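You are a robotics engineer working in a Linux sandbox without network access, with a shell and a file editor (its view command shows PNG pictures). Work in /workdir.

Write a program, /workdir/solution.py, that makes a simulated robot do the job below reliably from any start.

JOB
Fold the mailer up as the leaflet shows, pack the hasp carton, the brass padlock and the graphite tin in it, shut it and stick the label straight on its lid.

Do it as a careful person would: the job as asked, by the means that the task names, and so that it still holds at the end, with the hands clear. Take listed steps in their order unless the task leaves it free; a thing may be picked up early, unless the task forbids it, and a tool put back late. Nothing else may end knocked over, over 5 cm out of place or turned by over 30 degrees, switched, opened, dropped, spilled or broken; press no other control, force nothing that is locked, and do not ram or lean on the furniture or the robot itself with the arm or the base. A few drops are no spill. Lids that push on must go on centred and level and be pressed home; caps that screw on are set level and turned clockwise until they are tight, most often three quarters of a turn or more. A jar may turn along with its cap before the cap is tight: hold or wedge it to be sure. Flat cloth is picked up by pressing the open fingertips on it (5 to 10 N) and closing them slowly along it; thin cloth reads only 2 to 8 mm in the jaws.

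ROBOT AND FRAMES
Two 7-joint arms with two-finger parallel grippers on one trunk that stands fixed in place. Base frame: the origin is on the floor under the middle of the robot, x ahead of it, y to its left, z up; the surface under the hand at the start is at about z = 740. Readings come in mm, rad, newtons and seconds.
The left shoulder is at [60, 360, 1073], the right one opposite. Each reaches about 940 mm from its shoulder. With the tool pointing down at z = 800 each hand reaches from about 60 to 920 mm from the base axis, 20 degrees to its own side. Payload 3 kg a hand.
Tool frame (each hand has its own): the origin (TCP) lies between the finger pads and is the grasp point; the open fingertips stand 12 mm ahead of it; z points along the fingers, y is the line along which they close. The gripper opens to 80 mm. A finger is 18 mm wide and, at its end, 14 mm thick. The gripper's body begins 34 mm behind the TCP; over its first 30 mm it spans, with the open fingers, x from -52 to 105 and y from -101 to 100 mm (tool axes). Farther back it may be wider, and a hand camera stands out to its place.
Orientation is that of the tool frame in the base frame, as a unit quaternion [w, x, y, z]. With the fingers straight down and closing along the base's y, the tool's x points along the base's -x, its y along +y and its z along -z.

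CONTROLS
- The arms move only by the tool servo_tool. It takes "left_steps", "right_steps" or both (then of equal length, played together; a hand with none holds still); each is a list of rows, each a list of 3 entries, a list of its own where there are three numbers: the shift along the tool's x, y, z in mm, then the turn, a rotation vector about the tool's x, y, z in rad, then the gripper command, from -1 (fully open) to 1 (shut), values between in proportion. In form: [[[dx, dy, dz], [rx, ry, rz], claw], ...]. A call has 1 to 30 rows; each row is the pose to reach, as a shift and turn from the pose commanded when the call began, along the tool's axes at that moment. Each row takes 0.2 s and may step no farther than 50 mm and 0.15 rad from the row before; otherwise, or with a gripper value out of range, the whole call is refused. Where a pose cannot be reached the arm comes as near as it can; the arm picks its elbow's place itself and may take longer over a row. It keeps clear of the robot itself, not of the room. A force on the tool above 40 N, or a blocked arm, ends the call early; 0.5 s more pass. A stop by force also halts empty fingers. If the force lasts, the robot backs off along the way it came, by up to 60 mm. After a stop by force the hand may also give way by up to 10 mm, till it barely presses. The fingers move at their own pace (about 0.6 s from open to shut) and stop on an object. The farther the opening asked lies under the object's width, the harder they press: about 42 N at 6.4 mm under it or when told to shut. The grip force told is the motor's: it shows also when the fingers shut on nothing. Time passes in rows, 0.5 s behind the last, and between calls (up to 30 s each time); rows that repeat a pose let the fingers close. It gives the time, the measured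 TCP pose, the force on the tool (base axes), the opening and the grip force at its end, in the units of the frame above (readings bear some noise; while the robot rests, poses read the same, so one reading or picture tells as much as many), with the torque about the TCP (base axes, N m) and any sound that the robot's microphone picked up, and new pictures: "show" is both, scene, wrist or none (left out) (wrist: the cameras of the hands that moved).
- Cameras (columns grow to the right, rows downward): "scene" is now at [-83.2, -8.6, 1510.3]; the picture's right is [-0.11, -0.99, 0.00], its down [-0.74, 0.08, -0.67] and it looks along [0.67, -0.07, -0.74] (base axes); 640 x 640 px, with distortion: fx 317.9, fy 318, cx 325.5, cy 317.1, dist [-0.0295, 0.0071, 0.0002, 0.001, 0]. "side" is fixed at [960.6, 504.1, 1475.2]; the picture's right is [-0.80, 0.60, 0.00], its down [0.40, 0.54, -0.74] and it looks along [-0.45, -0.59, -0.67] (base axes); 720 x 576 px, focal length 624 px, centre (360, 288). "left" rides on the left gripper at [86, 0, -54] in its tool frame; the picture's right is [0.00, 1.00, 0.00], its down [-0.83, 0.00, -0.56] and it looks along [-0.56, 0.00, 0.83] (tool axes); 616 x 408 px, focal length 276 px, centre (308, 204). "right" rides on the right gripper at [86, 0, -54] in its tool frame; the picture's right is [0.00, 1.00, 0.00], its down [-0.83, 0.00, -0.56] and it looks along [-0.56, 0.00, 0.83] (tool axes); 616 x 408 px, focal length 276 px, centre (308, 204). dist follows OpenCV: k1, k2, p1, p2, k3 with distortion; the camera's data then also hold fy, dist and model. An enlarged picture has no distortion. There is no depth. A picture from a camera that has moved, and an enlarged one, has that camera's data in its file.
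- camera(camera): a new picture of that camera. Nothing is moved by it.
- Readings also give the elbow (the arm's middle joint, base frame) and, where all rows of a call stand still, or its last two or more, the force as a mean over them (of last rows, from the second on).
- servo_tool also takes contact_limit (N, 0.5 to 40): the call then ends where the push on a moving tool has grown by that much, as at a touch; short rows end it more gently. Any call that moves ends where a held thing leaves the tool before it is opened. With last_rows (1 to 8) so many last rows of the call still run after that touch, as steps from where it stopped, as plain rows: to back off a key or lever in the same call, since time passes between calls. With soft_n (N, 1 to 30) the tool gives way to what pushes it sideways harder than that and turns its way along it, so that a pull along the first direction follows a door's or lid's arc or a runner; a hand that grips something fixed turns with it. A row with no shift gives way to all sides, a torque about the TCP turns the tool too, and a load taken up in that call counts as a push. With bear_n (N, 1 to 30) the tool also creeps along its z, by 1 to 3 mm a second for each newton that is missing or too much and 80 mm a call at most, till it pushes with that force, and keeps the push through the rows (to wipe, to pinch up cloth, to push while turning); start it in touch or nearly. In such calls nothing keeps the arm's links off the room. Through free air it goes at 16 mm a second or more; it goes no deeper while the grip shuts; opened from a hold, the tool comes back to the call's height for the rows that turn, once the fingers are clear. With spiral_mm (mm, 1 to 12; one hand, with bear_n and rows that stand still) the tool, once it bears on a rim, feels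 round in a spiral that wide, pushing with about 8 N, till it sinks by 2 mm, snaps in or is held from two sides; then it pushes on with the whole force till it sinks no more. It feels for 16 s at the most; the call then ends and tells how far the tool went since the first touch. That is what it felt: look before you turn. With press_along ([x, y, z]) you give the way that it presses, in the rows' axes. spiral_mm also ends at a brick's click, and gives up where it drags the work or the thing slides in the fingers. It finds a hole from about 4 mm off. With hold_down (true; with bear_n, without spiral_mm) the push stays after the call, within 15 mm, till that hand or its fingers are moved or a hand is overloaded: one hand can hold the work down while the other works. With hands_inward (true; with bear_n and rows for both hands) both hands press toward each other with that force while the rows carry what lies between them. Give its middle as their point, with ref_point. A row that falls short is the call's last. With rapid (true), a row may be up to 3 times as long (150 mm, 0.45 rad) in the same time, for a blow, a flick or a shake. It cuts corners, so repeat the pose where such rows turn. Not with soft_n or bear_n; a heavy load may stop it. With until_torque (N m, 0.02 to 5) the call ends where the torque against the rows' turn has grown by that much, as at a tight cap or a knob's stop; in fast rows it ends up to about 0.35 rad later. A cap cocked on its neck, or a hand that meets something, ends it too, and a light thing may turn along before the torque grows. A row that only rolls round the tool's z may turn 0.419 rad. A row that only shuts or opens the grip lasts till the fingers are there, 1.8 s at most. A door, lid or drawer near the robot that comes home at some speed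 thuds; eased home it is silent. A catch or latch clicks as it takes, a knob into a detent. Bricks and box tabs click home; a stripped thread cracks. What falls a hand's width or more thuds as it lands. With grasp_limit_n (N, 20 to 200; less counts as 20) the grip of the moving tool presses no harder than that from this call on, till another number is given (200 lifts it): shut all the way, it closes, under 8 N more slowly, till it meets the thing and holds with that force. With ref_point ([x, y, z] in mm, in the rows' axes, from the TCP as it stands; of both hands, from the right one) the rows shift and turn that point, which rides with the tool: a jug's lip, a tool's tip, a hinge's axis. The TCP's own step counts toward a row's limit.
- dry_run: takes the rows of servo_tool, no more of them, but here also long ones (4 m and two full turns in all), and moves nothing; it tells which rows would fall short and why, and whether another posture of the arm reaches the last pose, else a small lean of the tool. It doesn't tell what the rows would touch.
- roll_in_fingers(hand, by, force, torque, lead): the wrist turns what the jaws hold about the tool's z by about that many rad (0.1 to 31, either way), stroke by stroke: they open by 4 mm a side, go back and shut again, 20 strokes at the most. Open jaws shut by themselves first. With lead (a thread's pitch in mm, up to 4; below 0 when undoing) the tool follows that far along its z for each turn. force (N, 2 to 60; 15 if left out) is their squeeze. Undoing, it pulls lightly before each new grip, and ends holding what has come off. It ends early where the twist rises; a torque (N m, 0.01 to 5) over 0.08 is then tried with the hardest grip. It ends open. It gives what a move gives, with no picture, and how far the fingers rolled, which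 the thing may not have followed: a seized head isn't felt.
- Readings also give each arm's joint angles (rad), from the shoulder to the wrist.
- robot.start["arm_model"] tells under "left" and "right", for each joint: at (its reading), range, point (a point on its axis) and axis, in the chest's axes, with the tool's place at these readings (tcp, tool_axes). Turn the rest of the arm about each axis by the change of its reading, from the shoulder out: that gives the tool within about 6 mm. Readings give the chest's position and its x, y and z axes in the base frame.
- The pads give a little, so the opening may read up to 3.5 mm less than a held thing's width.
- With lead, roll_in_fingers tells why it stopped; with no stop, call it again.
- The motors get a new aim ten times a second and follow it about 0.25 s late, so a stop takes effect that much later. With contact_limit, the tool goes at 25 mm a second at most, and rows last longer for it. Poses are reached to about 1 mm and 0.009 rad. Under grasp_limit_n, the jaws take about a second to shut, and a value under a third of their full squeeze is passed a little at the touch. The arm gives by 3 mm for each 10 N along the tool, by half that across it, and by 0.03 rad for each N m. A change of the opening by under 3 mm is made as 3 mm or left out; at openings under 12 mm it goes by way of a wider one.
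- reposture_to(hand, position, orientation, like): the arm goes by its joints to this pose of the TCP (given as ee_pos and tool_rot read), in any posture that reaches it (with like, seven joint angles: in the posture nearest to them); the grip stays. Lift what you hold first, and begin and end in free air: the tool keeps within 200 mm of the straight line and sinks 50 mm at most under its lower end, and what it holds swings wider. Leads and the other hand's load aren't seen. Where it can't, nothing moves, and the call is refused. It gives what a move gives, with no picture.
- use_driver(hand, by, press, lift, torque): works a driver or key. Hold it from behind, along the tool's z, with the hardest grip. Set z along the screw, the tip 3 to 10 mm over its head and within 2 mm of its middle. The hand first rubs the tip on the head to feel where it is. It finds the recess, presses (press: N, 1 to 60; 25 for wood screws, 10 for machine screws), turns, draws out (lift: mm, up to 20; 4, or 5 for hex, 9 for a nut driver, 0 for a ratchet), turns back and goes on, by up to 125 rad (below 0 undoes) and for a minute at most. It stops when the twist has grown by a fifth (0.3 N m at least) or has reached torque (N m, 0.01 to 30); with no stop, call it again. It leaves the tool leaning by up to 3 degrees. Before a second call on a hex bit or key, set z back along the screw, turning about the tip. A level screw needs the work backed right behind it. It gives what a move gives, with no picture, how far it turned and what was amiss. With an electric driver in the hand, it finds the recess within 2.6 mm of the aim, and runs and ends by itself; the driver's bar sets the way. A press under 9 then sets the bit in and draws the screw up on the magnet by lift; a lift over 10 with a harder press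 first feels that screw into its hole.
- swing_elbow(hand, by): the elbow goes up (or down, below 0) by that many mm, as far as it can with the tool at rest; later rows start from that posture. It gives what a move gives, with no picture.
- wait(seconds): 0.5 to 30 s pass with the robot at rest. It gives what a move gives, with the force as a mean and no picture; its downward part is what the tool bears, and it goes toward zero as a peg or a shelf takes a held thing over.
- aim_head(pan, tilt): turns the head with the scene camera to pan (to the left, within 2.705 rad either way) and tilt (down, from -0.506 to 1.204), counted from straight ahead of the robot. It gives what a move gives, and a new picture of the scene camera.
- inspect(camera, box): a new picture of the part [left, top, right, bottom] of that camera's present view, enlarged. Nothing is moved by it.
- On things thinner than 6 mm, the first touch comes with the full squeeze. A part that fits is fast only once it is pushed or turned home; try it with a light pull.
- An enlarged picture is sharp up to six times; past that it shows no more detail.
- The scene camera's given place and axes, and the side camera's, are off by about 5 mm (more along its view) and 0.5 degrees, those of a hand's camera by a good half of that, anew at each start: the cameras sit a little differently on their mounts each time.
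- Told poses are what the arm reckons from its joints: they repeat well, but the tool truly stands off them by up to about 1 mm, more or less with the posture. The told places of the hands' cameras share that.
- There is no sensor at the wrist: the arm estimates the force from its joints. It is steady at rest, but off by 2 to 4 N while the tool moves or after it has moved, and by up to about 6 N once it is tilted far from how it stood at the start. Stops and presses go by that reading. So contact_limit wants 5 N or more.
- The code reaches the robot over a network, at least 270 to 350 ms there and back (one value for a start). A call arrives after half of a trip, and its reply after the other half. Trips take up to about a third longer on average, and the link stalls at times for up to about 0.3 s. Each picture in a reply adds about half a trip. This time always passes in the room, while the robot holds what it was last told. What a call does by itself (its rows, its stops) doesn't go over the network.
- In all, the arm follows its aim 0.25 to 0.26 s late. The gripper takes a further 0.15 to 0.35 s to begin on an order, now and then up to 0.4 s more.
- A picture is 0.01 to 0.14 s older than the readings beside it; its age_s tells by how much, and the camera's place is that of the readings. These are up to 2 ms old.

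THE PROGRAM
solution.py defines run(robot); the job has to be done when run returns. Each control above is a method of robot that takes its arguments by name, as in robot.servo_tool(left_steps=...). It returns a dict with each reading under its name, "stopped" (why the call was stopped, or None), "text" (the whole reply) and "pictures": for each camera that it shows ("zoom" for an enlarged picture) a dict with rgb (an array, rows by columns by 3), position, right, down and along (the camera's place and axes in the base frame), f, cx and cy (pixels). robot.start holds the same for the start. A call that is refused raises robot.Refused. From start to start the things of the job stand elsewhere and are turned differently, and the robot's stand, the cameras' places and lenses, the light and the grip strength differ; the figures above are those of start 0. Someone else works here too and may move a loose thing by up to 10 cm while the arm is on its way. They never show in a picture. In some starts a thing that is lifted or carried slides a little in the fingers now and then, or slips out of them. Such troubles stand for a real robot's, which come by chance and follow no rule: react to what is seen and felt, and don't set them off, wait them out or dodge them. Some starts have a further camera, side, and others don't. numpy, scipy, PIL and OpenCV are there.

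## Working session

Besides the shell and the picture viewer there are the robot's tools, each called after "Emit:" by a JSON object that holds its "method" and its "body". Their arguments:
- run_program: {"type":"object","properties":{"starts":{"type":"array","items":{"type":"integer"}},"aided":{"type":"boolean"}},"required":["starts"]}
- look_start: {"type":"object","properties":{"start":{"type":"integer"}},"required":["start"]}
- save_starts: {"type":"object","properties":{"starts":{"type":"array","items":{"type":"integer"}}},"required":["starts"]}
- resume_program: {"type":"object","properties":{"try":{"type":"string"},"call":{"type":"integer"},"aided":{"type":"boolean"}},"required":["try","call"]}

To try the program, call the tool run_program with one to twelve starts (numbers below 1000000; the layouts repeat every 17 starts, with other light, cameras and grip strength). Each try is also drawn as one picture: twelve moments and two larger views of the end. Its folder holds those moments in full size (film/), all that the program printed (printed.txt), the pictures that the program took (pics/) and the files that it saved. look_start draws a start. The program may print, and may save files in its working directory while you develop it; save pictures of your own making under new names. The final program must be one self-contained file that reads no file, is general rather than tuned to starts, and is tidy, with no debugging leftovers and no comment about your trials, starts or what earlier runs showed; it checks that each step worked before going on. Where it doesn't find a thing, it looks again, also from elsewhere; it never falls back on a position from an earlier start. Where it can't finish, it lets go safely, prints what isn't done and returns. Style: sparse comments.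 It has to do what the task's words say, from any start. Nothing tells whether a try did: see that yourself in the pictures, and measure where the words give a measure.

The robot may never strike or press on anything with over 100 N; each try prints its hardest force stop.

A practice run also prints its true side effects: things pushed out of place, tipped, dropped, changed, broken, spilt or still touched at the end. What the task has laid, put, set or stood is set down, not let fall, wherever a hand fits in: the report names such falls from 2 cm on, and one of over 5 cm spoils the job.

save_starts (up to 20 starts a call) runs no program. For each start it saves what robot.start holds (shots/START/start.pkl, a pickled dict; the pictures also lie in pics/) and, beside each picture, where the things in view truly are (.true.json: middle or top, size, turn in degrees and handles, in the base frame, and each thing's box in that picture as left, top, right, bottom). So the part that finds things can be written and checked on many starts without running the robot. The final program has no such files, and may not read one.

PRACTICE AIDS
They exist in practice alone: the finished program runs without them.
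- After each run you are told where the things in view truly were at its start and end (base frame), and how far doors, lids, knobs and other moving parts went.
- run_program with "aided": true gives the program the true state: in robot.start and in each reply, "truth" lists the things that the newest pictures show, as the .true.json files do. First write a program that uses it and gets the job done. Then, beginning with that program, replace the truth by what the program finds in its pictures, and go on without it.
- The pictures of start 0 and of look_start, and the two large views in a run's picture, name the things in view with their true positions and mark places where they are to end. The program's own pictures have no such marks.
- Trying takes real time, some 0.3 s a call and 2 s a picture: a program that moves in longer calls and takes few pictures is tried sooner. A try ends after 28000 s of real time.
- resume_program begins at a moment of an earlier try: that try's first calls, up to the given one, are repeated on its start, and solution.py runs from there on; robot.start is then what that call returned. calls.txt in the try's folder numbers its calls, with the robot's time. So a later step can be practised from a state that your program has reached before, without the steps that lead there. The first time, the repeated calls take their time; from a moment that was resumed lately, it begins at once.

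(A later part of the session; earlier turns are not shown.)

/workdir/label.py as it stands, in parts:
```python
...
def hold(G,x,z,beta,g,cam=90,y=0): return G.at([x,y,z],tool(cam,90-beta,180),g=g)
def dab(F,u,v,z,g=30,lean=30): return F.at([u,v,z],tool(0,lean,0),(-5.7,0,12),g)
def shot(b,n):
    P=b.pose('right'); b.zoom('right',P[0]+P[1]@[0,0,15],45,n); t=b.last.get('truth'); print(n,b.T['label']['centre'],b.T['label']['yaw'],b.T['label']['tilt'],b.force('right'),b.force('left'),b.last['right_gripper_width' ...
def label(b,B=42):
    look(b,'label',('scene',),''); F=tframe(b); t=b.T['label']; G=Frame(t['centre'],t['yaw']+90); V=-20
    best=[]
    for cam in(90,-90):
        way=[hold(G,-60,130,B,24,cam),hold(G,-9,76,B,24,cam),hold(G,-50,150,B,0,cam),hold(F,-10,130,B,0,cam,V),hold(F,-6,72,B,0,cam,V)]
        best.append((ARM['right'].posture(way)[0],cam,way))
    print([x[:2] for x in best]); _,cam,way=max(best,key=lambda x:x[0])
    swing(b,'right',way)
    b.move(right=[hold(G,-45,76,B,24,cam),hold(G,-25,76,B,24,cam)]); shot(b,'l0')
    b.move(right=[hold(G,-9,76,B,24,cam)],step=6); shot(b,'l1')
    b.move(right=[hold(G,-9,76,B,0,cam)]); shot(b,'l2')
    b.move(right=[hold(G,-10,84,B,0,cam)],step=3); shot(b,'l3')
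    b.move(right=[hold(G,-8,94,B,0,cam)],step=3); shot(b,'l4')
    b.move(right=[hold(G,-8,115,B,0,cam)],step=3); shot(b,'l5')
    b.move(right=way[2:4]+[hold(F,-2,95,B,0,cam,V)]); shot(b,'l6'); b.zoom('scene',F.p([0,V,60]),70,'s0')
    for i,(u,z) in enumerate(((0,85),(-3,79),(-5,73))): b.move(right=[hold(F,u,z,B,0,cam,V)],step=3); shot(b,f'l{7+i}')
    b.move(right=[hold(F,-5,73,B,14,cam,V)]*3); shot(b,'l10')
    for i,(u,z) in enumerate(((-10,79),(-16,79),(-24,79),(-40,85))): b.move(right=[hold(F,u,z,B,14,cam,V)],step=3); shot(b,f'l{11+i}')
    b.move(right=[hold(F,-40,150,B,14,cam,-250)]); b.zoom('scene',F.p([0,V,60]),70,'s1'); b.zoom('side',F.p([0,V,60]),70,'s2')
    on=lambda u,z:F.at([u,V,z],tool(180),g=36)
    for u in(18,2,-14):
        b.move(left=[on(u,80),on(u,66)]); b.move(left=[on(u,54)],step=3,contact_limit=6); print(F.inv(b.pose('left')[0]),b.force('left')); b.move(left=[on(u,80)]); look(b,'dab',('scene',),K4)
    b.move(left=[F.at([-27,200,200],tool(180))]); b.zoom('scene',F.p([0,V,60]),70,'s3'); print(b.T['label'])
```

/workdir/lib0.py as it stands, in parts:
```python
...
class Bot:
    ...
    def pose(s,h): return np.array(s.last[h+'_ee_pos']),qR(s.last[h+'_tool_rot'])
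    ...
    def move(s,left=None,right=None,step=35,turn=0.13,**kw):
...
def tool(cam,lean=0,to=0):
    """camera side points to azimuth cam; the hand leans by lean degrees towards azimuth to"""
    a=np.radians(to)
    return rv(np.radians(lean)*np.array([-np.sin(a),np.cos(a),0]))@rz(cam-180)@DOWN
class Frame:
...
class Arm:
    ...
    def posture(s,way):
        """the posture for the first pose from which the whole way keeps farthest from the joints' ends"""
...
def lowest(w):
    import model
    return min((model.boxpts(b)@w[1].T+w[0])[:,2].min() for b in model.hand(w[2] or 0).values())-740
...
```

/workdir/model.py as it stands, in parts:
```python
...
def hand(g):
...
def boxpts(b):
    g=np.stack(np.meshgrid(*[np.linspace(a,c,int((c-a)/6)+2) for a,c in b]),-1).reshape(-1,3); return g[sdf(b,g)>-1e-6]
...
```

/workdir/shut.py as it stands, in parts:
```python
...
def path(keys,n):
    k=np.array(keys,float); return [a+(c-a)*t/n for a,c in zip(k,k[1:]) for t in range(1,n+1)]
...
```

Emit:
{"method": "resume_program", "body": {"try": "054_start16", "call": 242, "aided": true}}

```text
start 16: the program ran to its end; ended at 498 s after 9 calls; force stops 1, the hardest at 68 N; side effects: lo label is still touched; picture: runs/055_start16/film.png
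truly, at the start (base frame, mm): mailer middle [541.0, -78.0, 741.0], turned -81.0 degrees; hasp carton middle [680.0, 253.0, 757.0], turned -69.0 degrees; mailer inside top [545.0, -78.0, 743.0], turned -81.0 degrees; brass padlock middle [613.0, 232.0, 757.0], turned 12.0 degrees; graphite tin middle [749.0, 275.0, 757.0], turned -72.0 degrees; label middle [675.0, -374.0, 816.0], turned -122.0 degrees; mailer right back ear middle [641.0, -179.0, 741.0], turned to 0.0 degrees (shut 90.0, open 0.0); mailer right lid wing middle [725.0, -155.0, 741.0], turned to 0.0 degrees (shut 90.0, open 0.0); mailer right wall top middle [564.0, -231.0, 741.0], turned to 0.0 degrees (shut 90.0, open 0.0); mailer right outer wall middle [559.0, -199.0, 741.0], turned to -0.0 degrees (shut 90.0, open 0.0); mailer right inner wall middle [569.0, -263.0, 741.0], turned to 0.0 degrees (shut 90.0, open 0.0); mailer back wall middle [625.0, -65.0, 741.0], turned to -0.0 degrees (shut 90.0, open 0.0); label feeder middle [725.0, -405.0, 777.0], turned -122.0 degrees; order board middle [680.0, 253.0, 744.0], turned -72.0 degrees; mailer lid middle [708.0, -53.0, 741.0], turned to -0.0 degrees (shut 90.0, open 0.0); mailer right front ear middle [475.0, -204.0, 741.0], turned to -0.0 degrees (shut 90.0, open 0.0)
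truly, at the end (base frame, mm): mailer middle [498.0, -84.0, 741.0], turned -90.0 degrees; hasp carton middle [501.0, -132.0, 751.0], turned 2.0 degrees; mailer inside top [502.0, -84.0, 743.0], turned -90.0 degrees; brass padlock middle [476.0, -38.0, 751.0], turned 92.0 degrees; graphite tin middle [507.0, -87.0, 751.0], turned 1.0 degrees; label middle [676.0, -374.0, 821.0], turned -122.0 degrees; label feeder middle [725.0, -404.0, 777.0], turned -122.0 degrees; mailer left wall top middle [498.0, 7.0, 800.0], turned to 86.1 degrees (shut 90.0, open 0.0); mailer left outer wall middle [498.0, 10.0, 771.0], turned to 89.5 degrees (shut 90.0, open 0.0); mailer left lid wing middle [498.0, -1.0, 777.0], turned to 89.6 degrees (shut 90.0, open 0.0); mailer left inner wall middle [498.0, 3.0, 771.0], turned to 93.2 degrees (shut 90.0, open 0.0); mailer right wall top middle [499.0, -174.0, 800.0], turned to 88.8 degrees (shut 90.0, open 0.0); mailer right outer wall middle [499.0, -177.0, 771.0], turned to 89.5 degrees (shut 90.0, open 0.0); mailer lid middle [499.0, -84.0, 799.0], turned to 90.4 degrees (shut 90.0, open 0.0); mailer right inner wall middle [499.0, -170.0, 771.0], turned to 90.4 degrees (shut 90.0, open 0.0); mailer right lid wing middle [499.0, -166.0, 777.0], turned to 88.9 degrees (shut 90.0, open 0.0)
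truly, parts that move: mailer right back ear turns from 90 (shut) to 0 (open) degrees: 0 at the start, 0 to 0 on the way, 0 at the end; mailer right lid wing turns from 90 (shut) to 0 (open) degrees: 0 at the start, 0 to 88.9 on the way, 88.9 at the end; mailer right wall top turns from 90 (shut) to 0 (open) degrees: 0 at the start, 0 to 88.9 on the way, 88.8 at the end; mailer right outer wall turns from 90 (shut) to 0 (open) degrees: -0 at the start, -0 to 89.5 on the way, 89.5 at the end; mailer right inner wall turns from 90 (shut) to 0 (open) degrees: 0 at the start, 0 to 90.4 on the way, 90.4 at the end; mailer back wall turns from 90 (shut) to 0 (open) degrees: -0 at the start, -0 to 91.3 on the way, 90.5 at the end; mailer lid turns from 90 (shut) to 0 (open) degrees: -0 at the start, -26.3 to 90.4 on the way, 90.4 at the end; mailer right front ear turns from 90 (shut) to 0 (open) degrees: -0 at the start, -0 to 89.5 on the way, 89.5 at the end
```

```bash
cd /workdir; ./lg | sed -E 's/ (BW|FW|[LR](BE|FE|IW|OW|WT))=[0-9]+//g' | cut -c1-200 | tail -70; ./mont 4 400 'l[0-9]*.png' 's[0-9].png'
```

```text
[1] label [498, -84, 741] -90 0 FL [-0.6 0.3 -0.1] FR [-0.1 -0.4 -0.4] w 60.1 49.8
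[(np.float64(0.5214769895402008), 90), (np.float64(0.5173250484518798), -90)]
 swing right margin 0.52 like [0.79, 0.38, -0.74, 2.29, -1.92, 0.28, -2.14] got [0.757, 0.374, -0.707, 2.29, -1.922, 0.298, -2.15] off [-0.3 0.1 0.3] 4.5s 
l0 [675, -374, 816] -122 0 [-0.5 0.8 -1.3] [ 0.2 0.5 -0.2] 23.8
l1 [675, -374, 816] -122 0 [ 0. 0.9 -1.7] [ 0.3 0.4 -0.2] 23.8
 stopped: stopped in row 1 (right hand): the force on the tool passed its limit at 68 N (the readings are from after the
[9] ABORT [498, -84, 741] -90 0 LLW=90 L=90 RLW=89 FL [ 0.1 0.7 -0.7] FR [-4.4 0.5 2.5] w 60.1 0.3 t498
total calls: 251 498.1 s servo_tool
```

View /workdir/tmp/a.png

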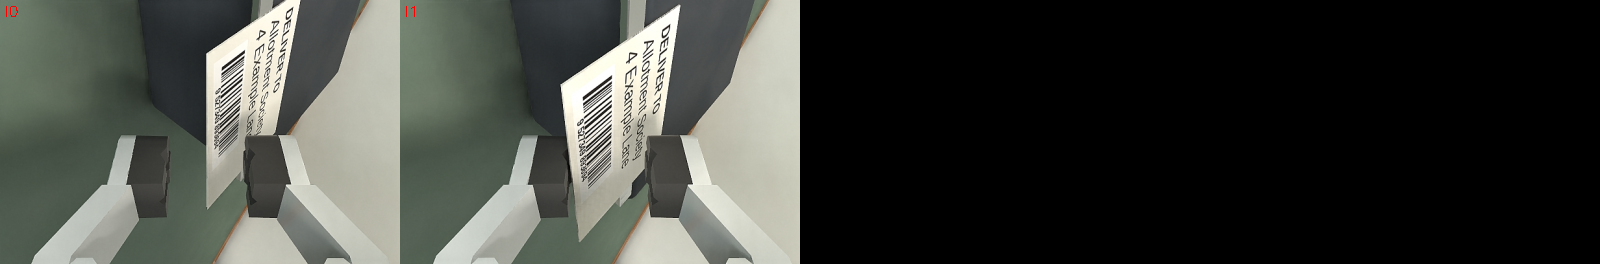

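```bash
cd /workdir && python3 - <<'E'
import cv2
im=cv2.imread('runs/055_start16/film.png'); print(im.shape)
H,W=im.shape[:2]; cv2.imwrite('tmp/a.png',im[int(H*0.5):])
E
ls runs/055_start16/pics
```

```text
(1000, 1280, 3)
290_side.json
290_side.png
291_scene.json
291_scene.png
294_right.json
294_right.png
295_zoom.json
295_zoom.png
297_right.json
297_right.png
298_zoom.json
298_zoom.png
```

View /workdir/tmp/a.png

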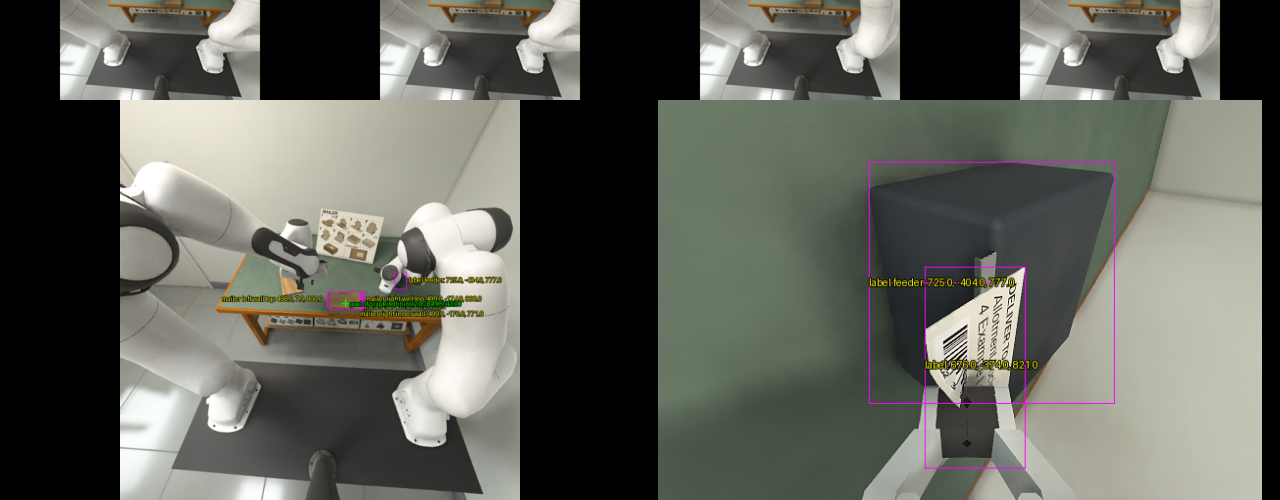

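```bash
cd /workdir
python3 - <<'E'
s=open('label.py').read()
a=s.index("    b.move(right=[hold(G,-45,76"); c=s.index("    b.move(right=[hold(G,-8,94")
s=s[:a]+"""    b.move(right=[hold(G,-45,80,B,32,cam),hold(G,-25,80,B,32,cam),hold(G,-9,80,B,32,cam)]); shot(b,'l0')
    for i,g in enumerate((22,14,7,0)): b.move(right=[hold(G,-9,80,B,g,cam)]*2,grasp_limit_n=20); shot(b,f'l1{"abcd"[i]}')
    b.move(right=[hold(G,-8,86,B,0,cam)],step=3); shot(b,'l3')
"""+s[c:]
s=s.replace("def shot(b,n):\n    P=b.pose('right');","def shot(b,n):\n    b.k=getattr(b,'k',0)+1; n=f'p{b.k}_{n}'; P=b.pose('right');")
open('label.py','w').write(s)
E
```

```text
(no output)
```

Emit:
{"method": "resume_program", "body": {"try": "054_start16", "call": 242, "aided": true}}

```text
start 16: the program crashed; ended at 488 s after 1 calls; force stops 0; side effects: none; picture: runs/056_start16/film.png
truly, at the start (base frame, mm): mailer middle [541.0, -78.0, 741.0], turned -81.0 degrees; hasp carton middle [680.0, 253.0, 757.0], turned -69.0 degrees; mailer inside top [545.0, -78.0, 743.0], turned -81.0 degrees; brass padlock middle [613.0, 232.0, 757.0], turned 12.0 degrees; graphite tin middle [749.0, 275.0, 757.0], turned -72.0 degrees; label middle [675.0, -374.0, 816.0], turned -122.0 degrees; mailer right back ear middle [641.0, -179.0, 741.0], turned to 0.0 degrees (shut 90.0, open 0.0); mailer right lid wing middle [725.0, -155.0, 741.0], turned to 0.0 degrees (shut 90.0, open 0.0); mailer right wall top middle [564.0, -231.0, 741.0], turned to 0.0 degrees (shut 90.0, open 0.0); mailer right outer wall middle [559.0, -199.0, 741.0], turned to -0.0 degrees (shut 90.0, open 0.0); mailer right inner wall middle [569.0, -263.0, 741.0], turned to 0.0 degrees (shut 90.0, open 0.0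); mailer back wall middle [625.0, -65.0, 741.0], turned to -0.0 degrees (shut 90.0, open 0.0); label feeder middle [725.0, -405.0, 777.0], turned -122.0 degrees; order board middle [680.0, 253.0, 744.0], turned -72.0 degrees; mailer lid middle [708.0, -53.0, 741.0], turned to -0.0 degrees (shut 90.0, open 0.0); mailer right front ear middle [475.0, -204.0, 741.0], turned to -0.0 degrees (shut 90.0, open 0.0)
truly, at the end (base frame, mm): label middle [675.0, -374.0, 816.0], turned -122.0 degrees; mailer left wall top middle [498.0, 7.0, 800.0], turned to 86.1 degrees (shut 90.0, open 0.0); mailer left outer wall middle [498.0, 10.0, 771.0], turned to 89.5 degrees (shut 90.0, open 0.0); mailer left lid wing middle [498.0, -1.0, 777.0], turned to 89.6 degrees (shut 90.0, open 0.0); mailer left inner wall middle [498.0, 3.0, 771.0], turned to 93.2 degrees (shut 90.0, open 0.0); label feeder middle [725.0, -405.0, 777.0], turned -122.0 degrees; mailer lid middle [499.0, -84.0, 799.0], turned to 90.4 degrees (shut 90.0, open 0.0); mailer tuck flap middle [445.0, -84.0, 772.0], turned to 89.1 degrees (shut 90.0, open 0.0); mailer front wall middle [442.0, -84.0, 770.0], turned to 89.5 degrees (shut 90.0, open 0.0); mailer back wall middle [555.0, -83.0, 771.0], turned to 90.5 degrees (shut 90.0, open 0.0); mailer right wall top middle [499.0, -174.0, 800.0], turned to 88.8 degrees (shut 90.0, open 0.0); mailer right outer wall middle [499.0, -177.0, 771.0], turned to 89.5 degrees (shut 90.0, open 0.0); mailer right lid wing middle [499.0, -166.0, 777.0], turned to 88.9 degrees (shut 90.0, open 0.0); mailer right inner wall middle [499.0, -170.0, 771.0], turned to 90.4 degrees (shut 90.0, open 0.0); order board middle [680.0, 253.0, 744.0], turned -72.0 degrees
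truly, parts that move: mailer right back ear turns from 90 (shut) to 0 (open) degrees: 0 at the start, 0 to 0 on the way, 0 at the end; mailer right lid wing turns from 90 (shut) to 0 (open) degrees: 0 at the start, 0 to 88.9 on the way, 88.9 at the end; mailer right wall top turns from 90 (shut) to 0 (open) degrees: 0 at the start, 0 to 88.8 on the way, 88.8 at the end; mailer right outer wall turns from 90 (shut) to 0 (open) degrees: -0 at the start, -0 to 89.5 on the way, 89.5 at the end; mailer right inner wall turns from 90 (shut) to 0 (open) degrees: 0 at the start, 0 to 90.4 on the way, 90.4 at the end; mailer back wall turns from 90 (shut) to 0 (open) degrees: -0 at the start, -0 to 90.5 on the way, 90.5 at the end; mailer lid turns from 90 (shut) to 0 (open) degrees: -0 at the start, -0 to 90.4 on the way, 90.4 at the end; mailer right front ear turns from 90 (shut) to 0 (open) degrees: -0 at the start, -0 to -0 on the way, -0 at the end
Traceback (most recent call last):
  File "/workdir/lib0.py", line 126, in run
    try: f(b)
         ~^^^
  File "solution.py", line 5, in run
    sync(b); label(b)
             ~~~~~^^^
  File "/workdir/label.py", line 7, in label
    look(b,'label',('scene',),''); F=tframe(b); t=b.T['label']; G=Frame(t['centre'],t['yaw']+90); V=-20
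                                     ~~~~~~^^^
  File "/workdir/lib0.py", line 89, in tframe
    m=b.T['mailer']; return Frame(m['centre'],m['yaw']+90)
      ~~~^^^^^^^^^^
KeyError: 'mailer'
```

```bash
cd /workdir; ./lg | sed -E 's/ (BW|FW|[LR](BE|FE|IW|OW|WT))=[0-9]+//g' | cut -c1-200 | tail -70; ./mont 4 400 'p[0-9]*.png' 's[0-9].png'
```

```text
[1] label None None None FL [-0.6 0.3 -0.1] FR [-0.1 -0.4 -0.4] w 60.1 49.8
total calls: 243 488.1 s cameraTraceback (most recent call last):
  File "/workdir/./mont", line 17, in <module>
    cv2.imwrite('tmp/a.png',np.vstack(rows))
                            ~~~~~~~~~^^^^^^
    return _nx.concatenate(arrs, 0, dtype=dtype, casting=casting)
           ~~~~~~~~~~~~~~~^^^^^^^^^^^^^^^^^^^^^^^^^^^^^^^^^^^^^^^
ValueError: need at least one array to concatenate
```

View /workdir/tmp/a.png

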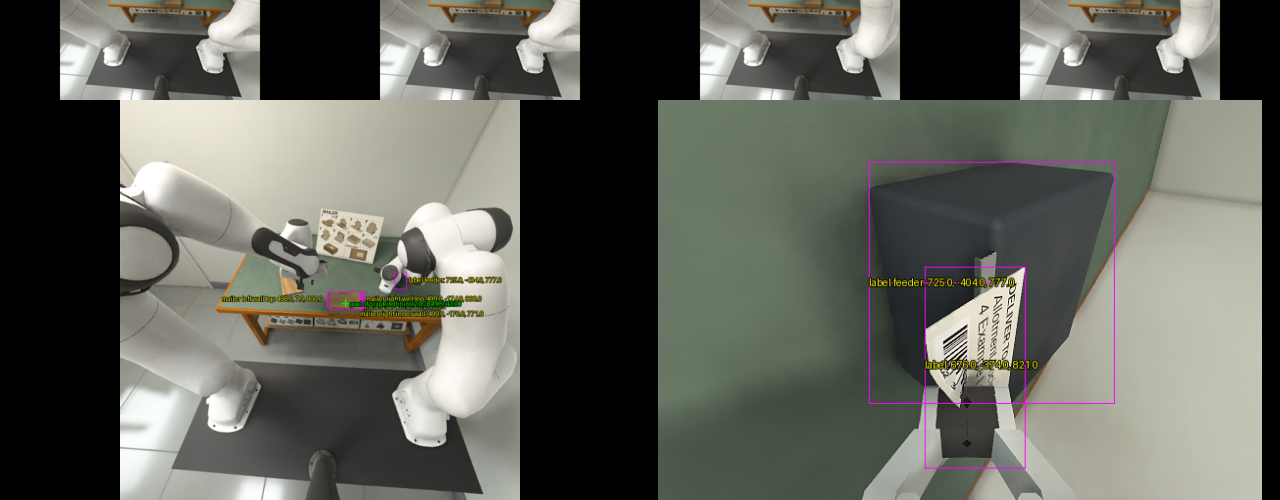

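```bash
cd /workdir && sed -i "s/look(b,'label',('scene',),''); F=tframe(b);/look(b,'label',('scene',),''); F=Frame([498,-84],0);/" label.py; rm tmp/a.png
```

```text
(no output)
```

Emit:
{"method": "resume_program", "body": {"try": "054_start16", "call": 242, "aided": true}}

```text
start 16: the program ran to its end; ended at 564 s after 72 calls; force stops 0; side effects: lo label is still touched; picture: runs/057_start16/film.png
truly, at the start (base frame, mm): mailer middle [541.0, -78.0, 741.0], turned -81.0 degrees; hasp carton middle [680.0, 253.0, 757.0], turned -69.0 degrees; mailer inside top [545.0, -78.0, 743.0], turned -81.0 degrees; brass padlock middle [613.0, 232.0, 757.0], turned 12.0 degrees; graphite tin middle [749.0, 275.0, 757.0], turned -72.0 degrees; label middle [675.0, -374.0, 816.0], turned -122.0 degrees; mailer right back ear middle [641.0, -179.0, 741.0], turned to 0.0 degrees (shut 90.0, open 0.0); mailer right lid wing middle [725.0, -155.0, 741.0], turned to 0.0 degrees (shut 90.0, open 0.0); mailer right wall top middle [564.0, -231.0, 741.0], turned to 0.0 degrees (shut 90.0, open 0.0); mailer right outer wall middle [559.0, -199.0, 741.0], turned to -0.0 degrees (shut 90.0, open 0.0); mailer right inner wall middle [569.0, -263.0, 741.0], turned to 0.0 degrees (shut 90.0, open 0.0); mailer back wall middle [625.0, -65.0, 741.0], turned to -0.0 degrees (shut 90.0, open 0.0); label feeder middle [725.0, -405.0, 777.0], turned -122.0 degrees; order board middle [680.0, 253.0, 744.0], turned -72.0 degrees; mailer lid middle [708.0, -53.0, 741.0], turned to -0.0 degrees (shut 90.0, open 0.0); mailer right front ear middle [475.0, -204.0, 741.0], turned to -0.0 degrees (shut 90.0, open 0.0)
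truly, at the end (base frame, mm): label middle [463.0, -329.0, 876.0], turned -82.0 degrees; mailer left wall top middle [498.0, 7.0, 800.0], turned to 86.1 degrees (shut 90.0, open 0.0); mailer right wall top middle [499.0, -174.0, 800.0], turned to 88.8 degrees (shut 90.0, open 0.0); mailer right front ear middle [467.0, -174.0, 769.0], turned to 89.5 degrees (shut 90.0, open 0.0); mailer right outer wall middle [499.0, -177.0, 771.0], turned to 89.5 degrees (shut 90.0, open 0.0); mailer left outer wall middle [498.0, 10.0, 771.0], turned to 89.5 degrees (shut 90.0, open 0.0); mailer right inner wall middle [499.0, -170.0, 771.0], turned to 90.4 degrees (shut 90.0, open 0.0); mailer left lid wing middle [499.0, -2.0, 776.0], turned to 89.6 degrees (shut 90.0, open 0.0); mailer right lid wing middle [500.0, -166.0, 776.0], turned to 88.9 degrees (shut 90.0, open 0.0); mailer left inner wall middle [498.0, 3.0, 771.0], turned to 93.2 degrees (shut 90.0, open 0.0); mailer lid middle [499.0, -84.0, 797.0], turned to 91.5 degrees (shut 90.0, open 0.0); mailer front wall middle [442.0, -84.0, 770.0], turned to 89.5 degrees (shut 90.0, open 0.0); mailer tuck flap middle [445.0, -84.0, 769.0], turned to 88.0 degrees (shut 90.0, open 0.0); mailer back wall middle [554.0, -83.0, 771.0], turned to 90.9 degrees (shut 90.0, open 0.0); label feeder middle [704.0, -393.0, 777.0], turned -122.0 degrees; order board middle [680.0, 253.0, 744.0], turned -72.0 degrees
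truly, parts that move: mailer right back ear turns from 90 (shut) to 0 (open) degrees: 0 at the start, 0 to 0 on the way, 0 at the end; mailer right lid wing turns from 90 (shut) to 0 (open) degrees: 0 at the start, 0 to 88.9 on the way, 88.9 at the end; mailer right wall top turns from 90 (shut) to 0 (open) degrees: 0 at the start, 0 to 88.8 on the way, 88.8 at the end; mailer right outer wall turns from 90 (shut) to 0 (open) degrees: -0 at the start, -0 to 89.5 on the way, 89.5 at the end; mailer right inner wall turns from 90 (shut) to 0 (open) degrees: 0 at the start, 0 to 90.4 on the way, 90.4 at the end; mailer back wall turns from 90 (shut) to 0 (open) degrees: -0 at the start, -0 to 90.9 on the way, 90.9 at the end; mailer lid turns from 90 (shut) to 0 (open) degrees: -0 at the start, -0 to 91.5 on the way, 91.5 at the end; mailer right front ear turns from 90 (shut) to 0 (open) degrees: -0 at the start, -0 to 89.5 on the way, 89.5 at the end
```

```bash
cd /workdir; ./lg | sed -E 's/ (BW|FW|[LR](BE|FE|IW|OW|WT))=[0-9]+//g' | cut -c1-200 | tail -70; ./mont 4 400 'p[0-9]*.png' 's[0-9].png'
```

```text
[1] label None None None FL [-0.6 0.3 -0.1] FR [-0.1 -0.4 -0.4] w 60.1 49.8
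[(np.float64(0.5214769895402008), 90), (np.float64(0.5173250484518798), -90)]
 swing right margin 0.52 like [0.79, 0.38, -0.74, 2.29, -1.92, 0.28, -2.14] got [0.756, 0.377, -0.705, 2.288, -1.923, 0.298, -2.143] off [ 0.1 -0. -0.6] 4.5s 
p1_l0 [675, -374, 816] -122 0 [-0.5 0.7 -1.8] [-0.3 0.2 -1.2] 31.7
p2_l1a [675, -374, 817] -122 0 [-0.3 0.3 -1.9] [-0.2 0.1 -1.2] 23.8
p3_l1b [675, -374, 820] -122 0 [-1. 0.2 -0.8] [-0.3 0.2 -1.2] 13.5
p4_l1c [675, -374, 821] -122 0 [-1. 0.1 -0.7] [-0.1 0.2 -1.3] 7.6
p5_l1d [675, -374, 821] -122 0 [-2.8 1.4 -1.6] [-0.2 0.1 -1.3] 0.7
p6_l3 [678, -376, 826] -122 3 [ -1.3 2. -11.6] [-0.1 0.1 -1.1] 0.7
p7_l4 [679, -378, 831] -121 5 [ 0.5 -1.4 -12. ] [-0.1 0.1 -1. ] 0.7
p8_l5 [680, -377, 849] -122 16 [ 1.4 -3.2 -15.1] [ 0. 0.1 -1. ] 0.3
p9_l6 [507, -104, 825] -90 45 [-0.9 0.1 -0.1] [ 1.6 0.7 -0.8] 0.3
p10_l7 [510, -104, 816] -90 36 [-0.5 1.2 -0.9] [ 1.9 0.7 -0.4] 0.3
p11_l8 [508, -104, 813] -90 25 [ 0. 0.5 -1.5] [ 1.8 0.7 -0.4] 0.3
p12_l9 [506, -104, 810] -90 16 [-0.3 2.6 -1.3] [ 1.9 0.7 -0.3] 0.3
p13_l10 [505, -104, 808] -90 17 [1.1 2.1 0.2] [ 2. 0.7 -0.4] 13.9
p14_l11 [499, -104, 810] -90 24 [-1.5 0.6 -1.8] [ 2. 1. -0.4] 14.2
p15_l12 [493, -103, 810] -89 24 [-1. 0.2 -1.3] [ 1.8 0.8 -0.3] 14.2
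p16_l13 [485, -103, 810] -89 24 [-0.6 0.4 -0.1] [ 1.9 0.9 -0.3] 14.2
p17_l14 [467, -103, 813] -90 34 [-0.5 1.4 -1.5] [2.1 0. 0.4] 14.2
 stopped: stopped in row 4 (left hand): the force on the tool changed by as much as was asked; the commanded pose now li
[ 18.7 -19.9 72.5] [-0.2 0.2 0. ]
[62] dab None None None LLW=90 L=92 RLW=89 TF=88 FL [ 0.7 0.8 -0.6] FR [ 0. 0.9 -1.4] w 36 14.2
 stopped: stopped in row 4 (left hand): the force on the tool changed by as much as was asked; the commanded pose now li
[ 1.6 -19.6 71.6] [1.9 0.4 0.1]
[66] dab None None None LLW=90 L=92 RLW=89 TF=88 FL [ 0.1 0.7 -1.2] FR [-1.3 0.5 -1.7] w 36 14.2
 stopped: stopped in row 4 (left hand): the force on the tool changed by as much as was asked; the commanded pose now li
[-13.8 -20.4 71.3] [0.5 0.5 1.2]
[70] dab None None None LLW=90 L=92 RLW=89 TF=88 FL [1.7 1.4 0.9] FR [-0.6 0.2 -2. ] w 36 14.2
{'name': 'label', 'centre': [463, -329, 876], 'size': [76, 50, 0], 'yaw': -82, 'tilt': 44, 'foot_top_z': [854, 898]}
total calls: 314 563.6 s inspect
```

View /workdir/tmp/a.png

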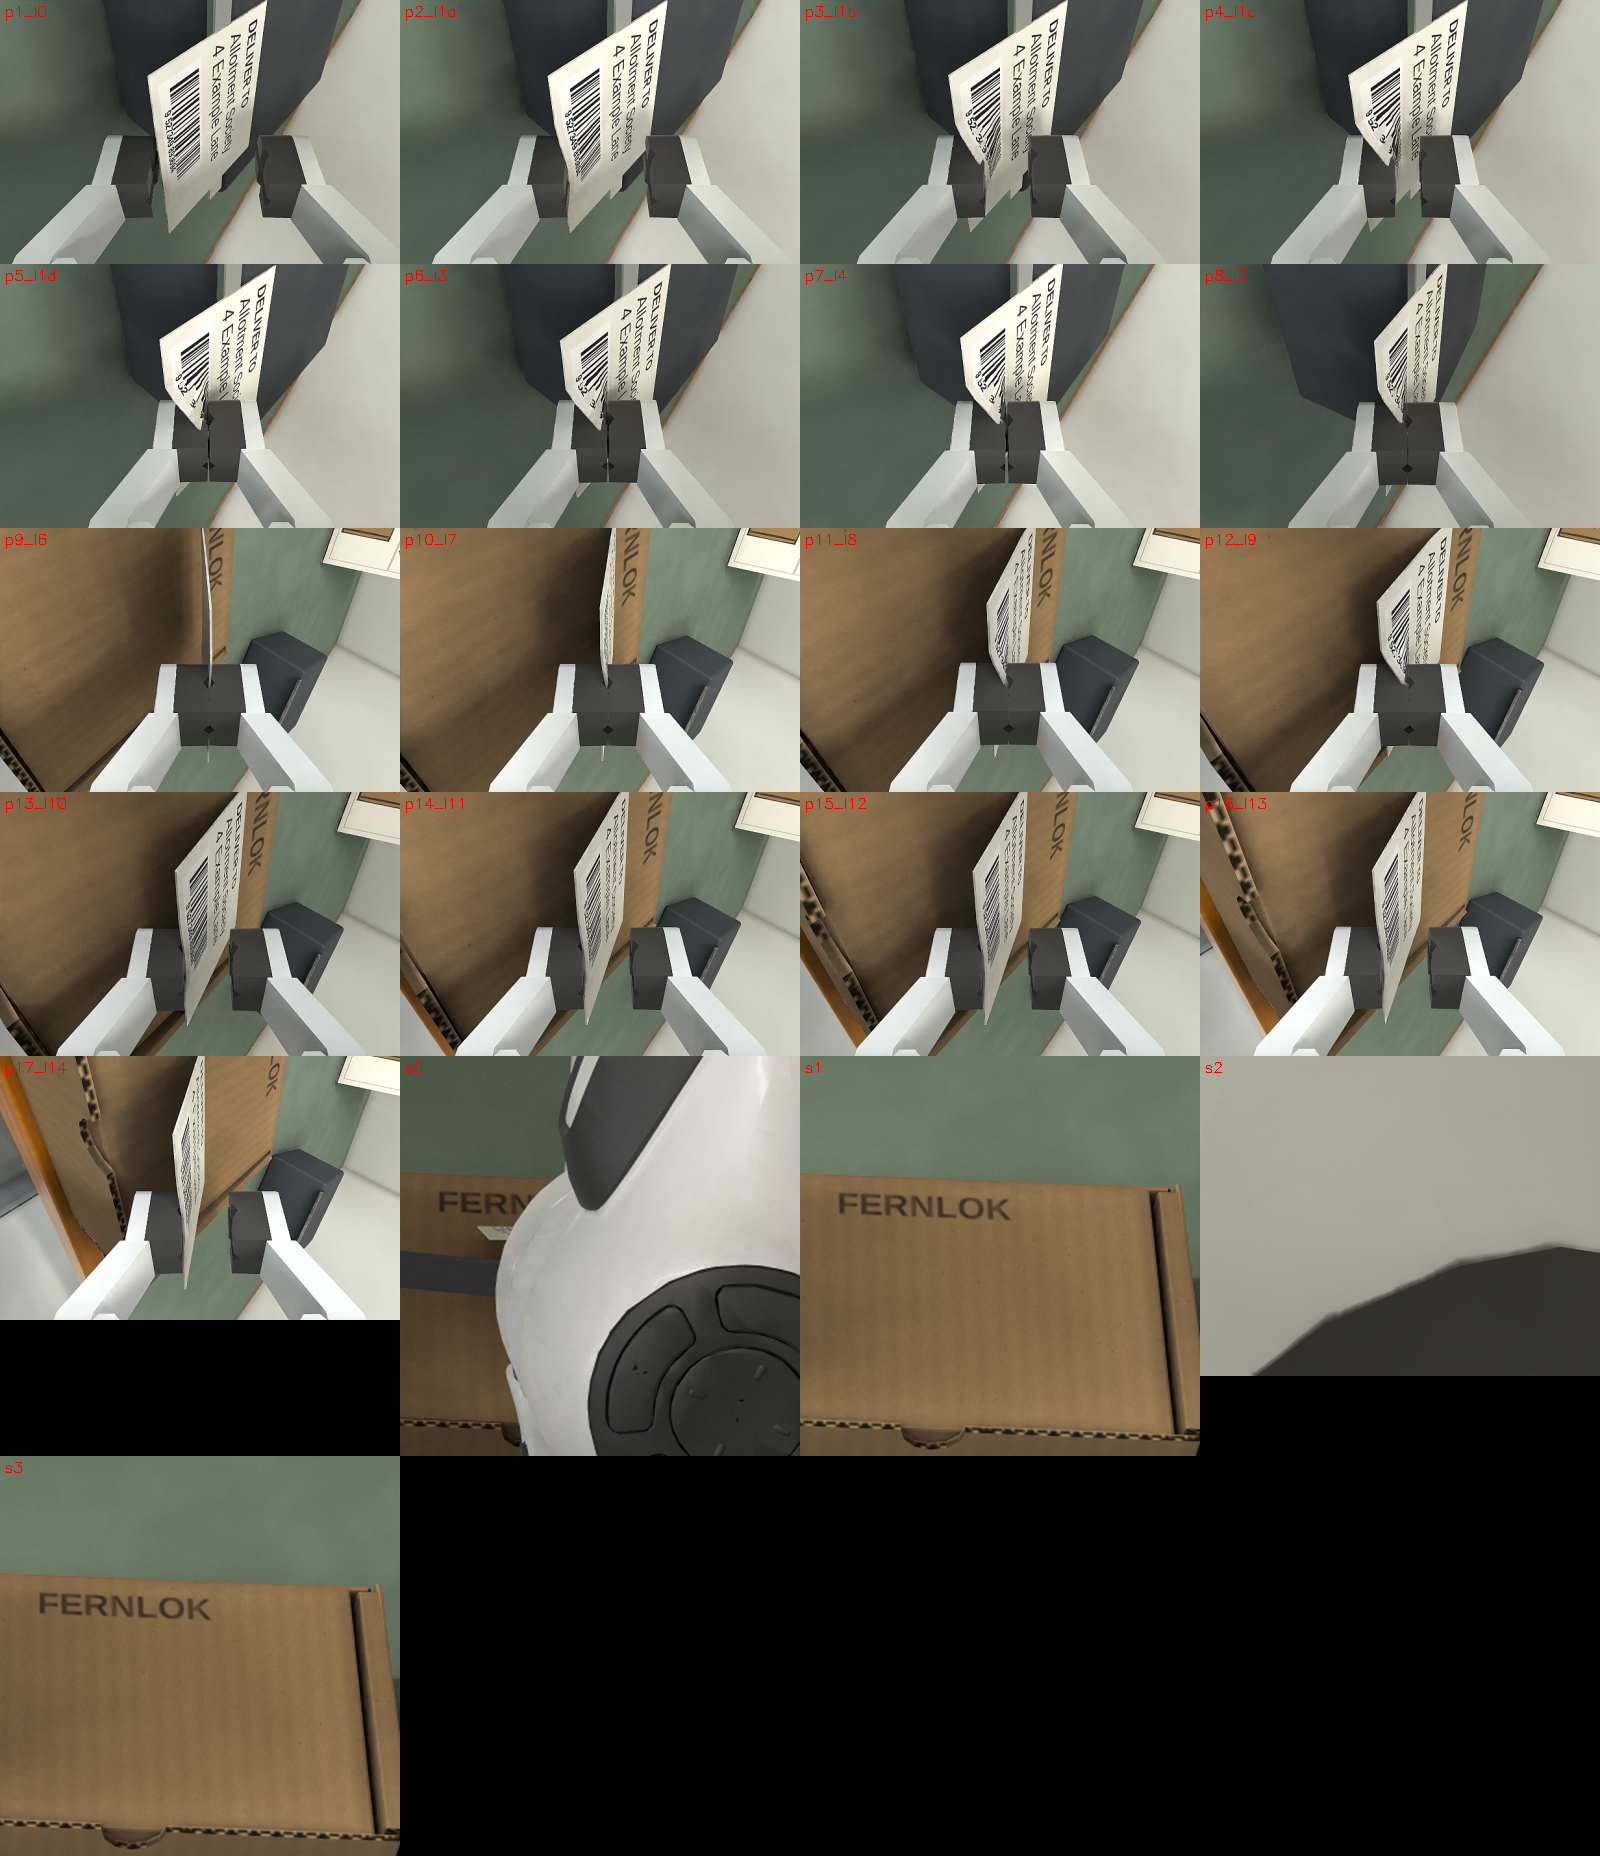

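```bash
cd /workdir
cat > tmp/c3.py <<'E'
import sys; sys.path.insert(0,'/workdir')
from label import *; import model
F=Frame([0,0],0)
def hh(a,b):
    (p,R,g),(p2,R2,g2)=a,b
    return min((model.sdf(b2,(model.boxpts(x)@R.T+p-p2)@R2).min(),m+'-'+m2) for m,x in model.hand(g).items() for m2,b2 in model.hand(g2).items() if not(m[:3] in('tip','str') and m2[:3] in('tip','str')))
def dab(F,lean,az,side,u=19): 
    R=tool(az+(180 if side else 0),lean,az); return F.at([u,-20,60.5],R,(-6 if side else 6,0,11.7),0)
for lean in(40,50,60):
  for az in(30,45,60,75):
    for side in(1,0):
      w=dab(F,lean,az,side); r=[hh(hold(F,-11,73,B,10,c,-20),w) for B in(42,52) for c in(90,-90)]
      if min(x[0] for x in r)<8: continue
      print(lean,az,side,[int(x[0]) for x in r],min(r)[1],int(lowest(w)),[round(float(ARM['left'].posture([dab(Frame(c,0),lean,az,side)])[0]),2) for c in([363,-176],[419,-208],[523,-125],[469,39])])
E
python3 tmp/c3.py
```

```text
60 30 0 [29, 29, 18, 18] body-dark 0 [0.73, 0.55, 0.5, 0.85]
60 45 0 [21, 24, 14, 14] body-dark 0 [0.79, 0.64, 0.59, 0.93]
```

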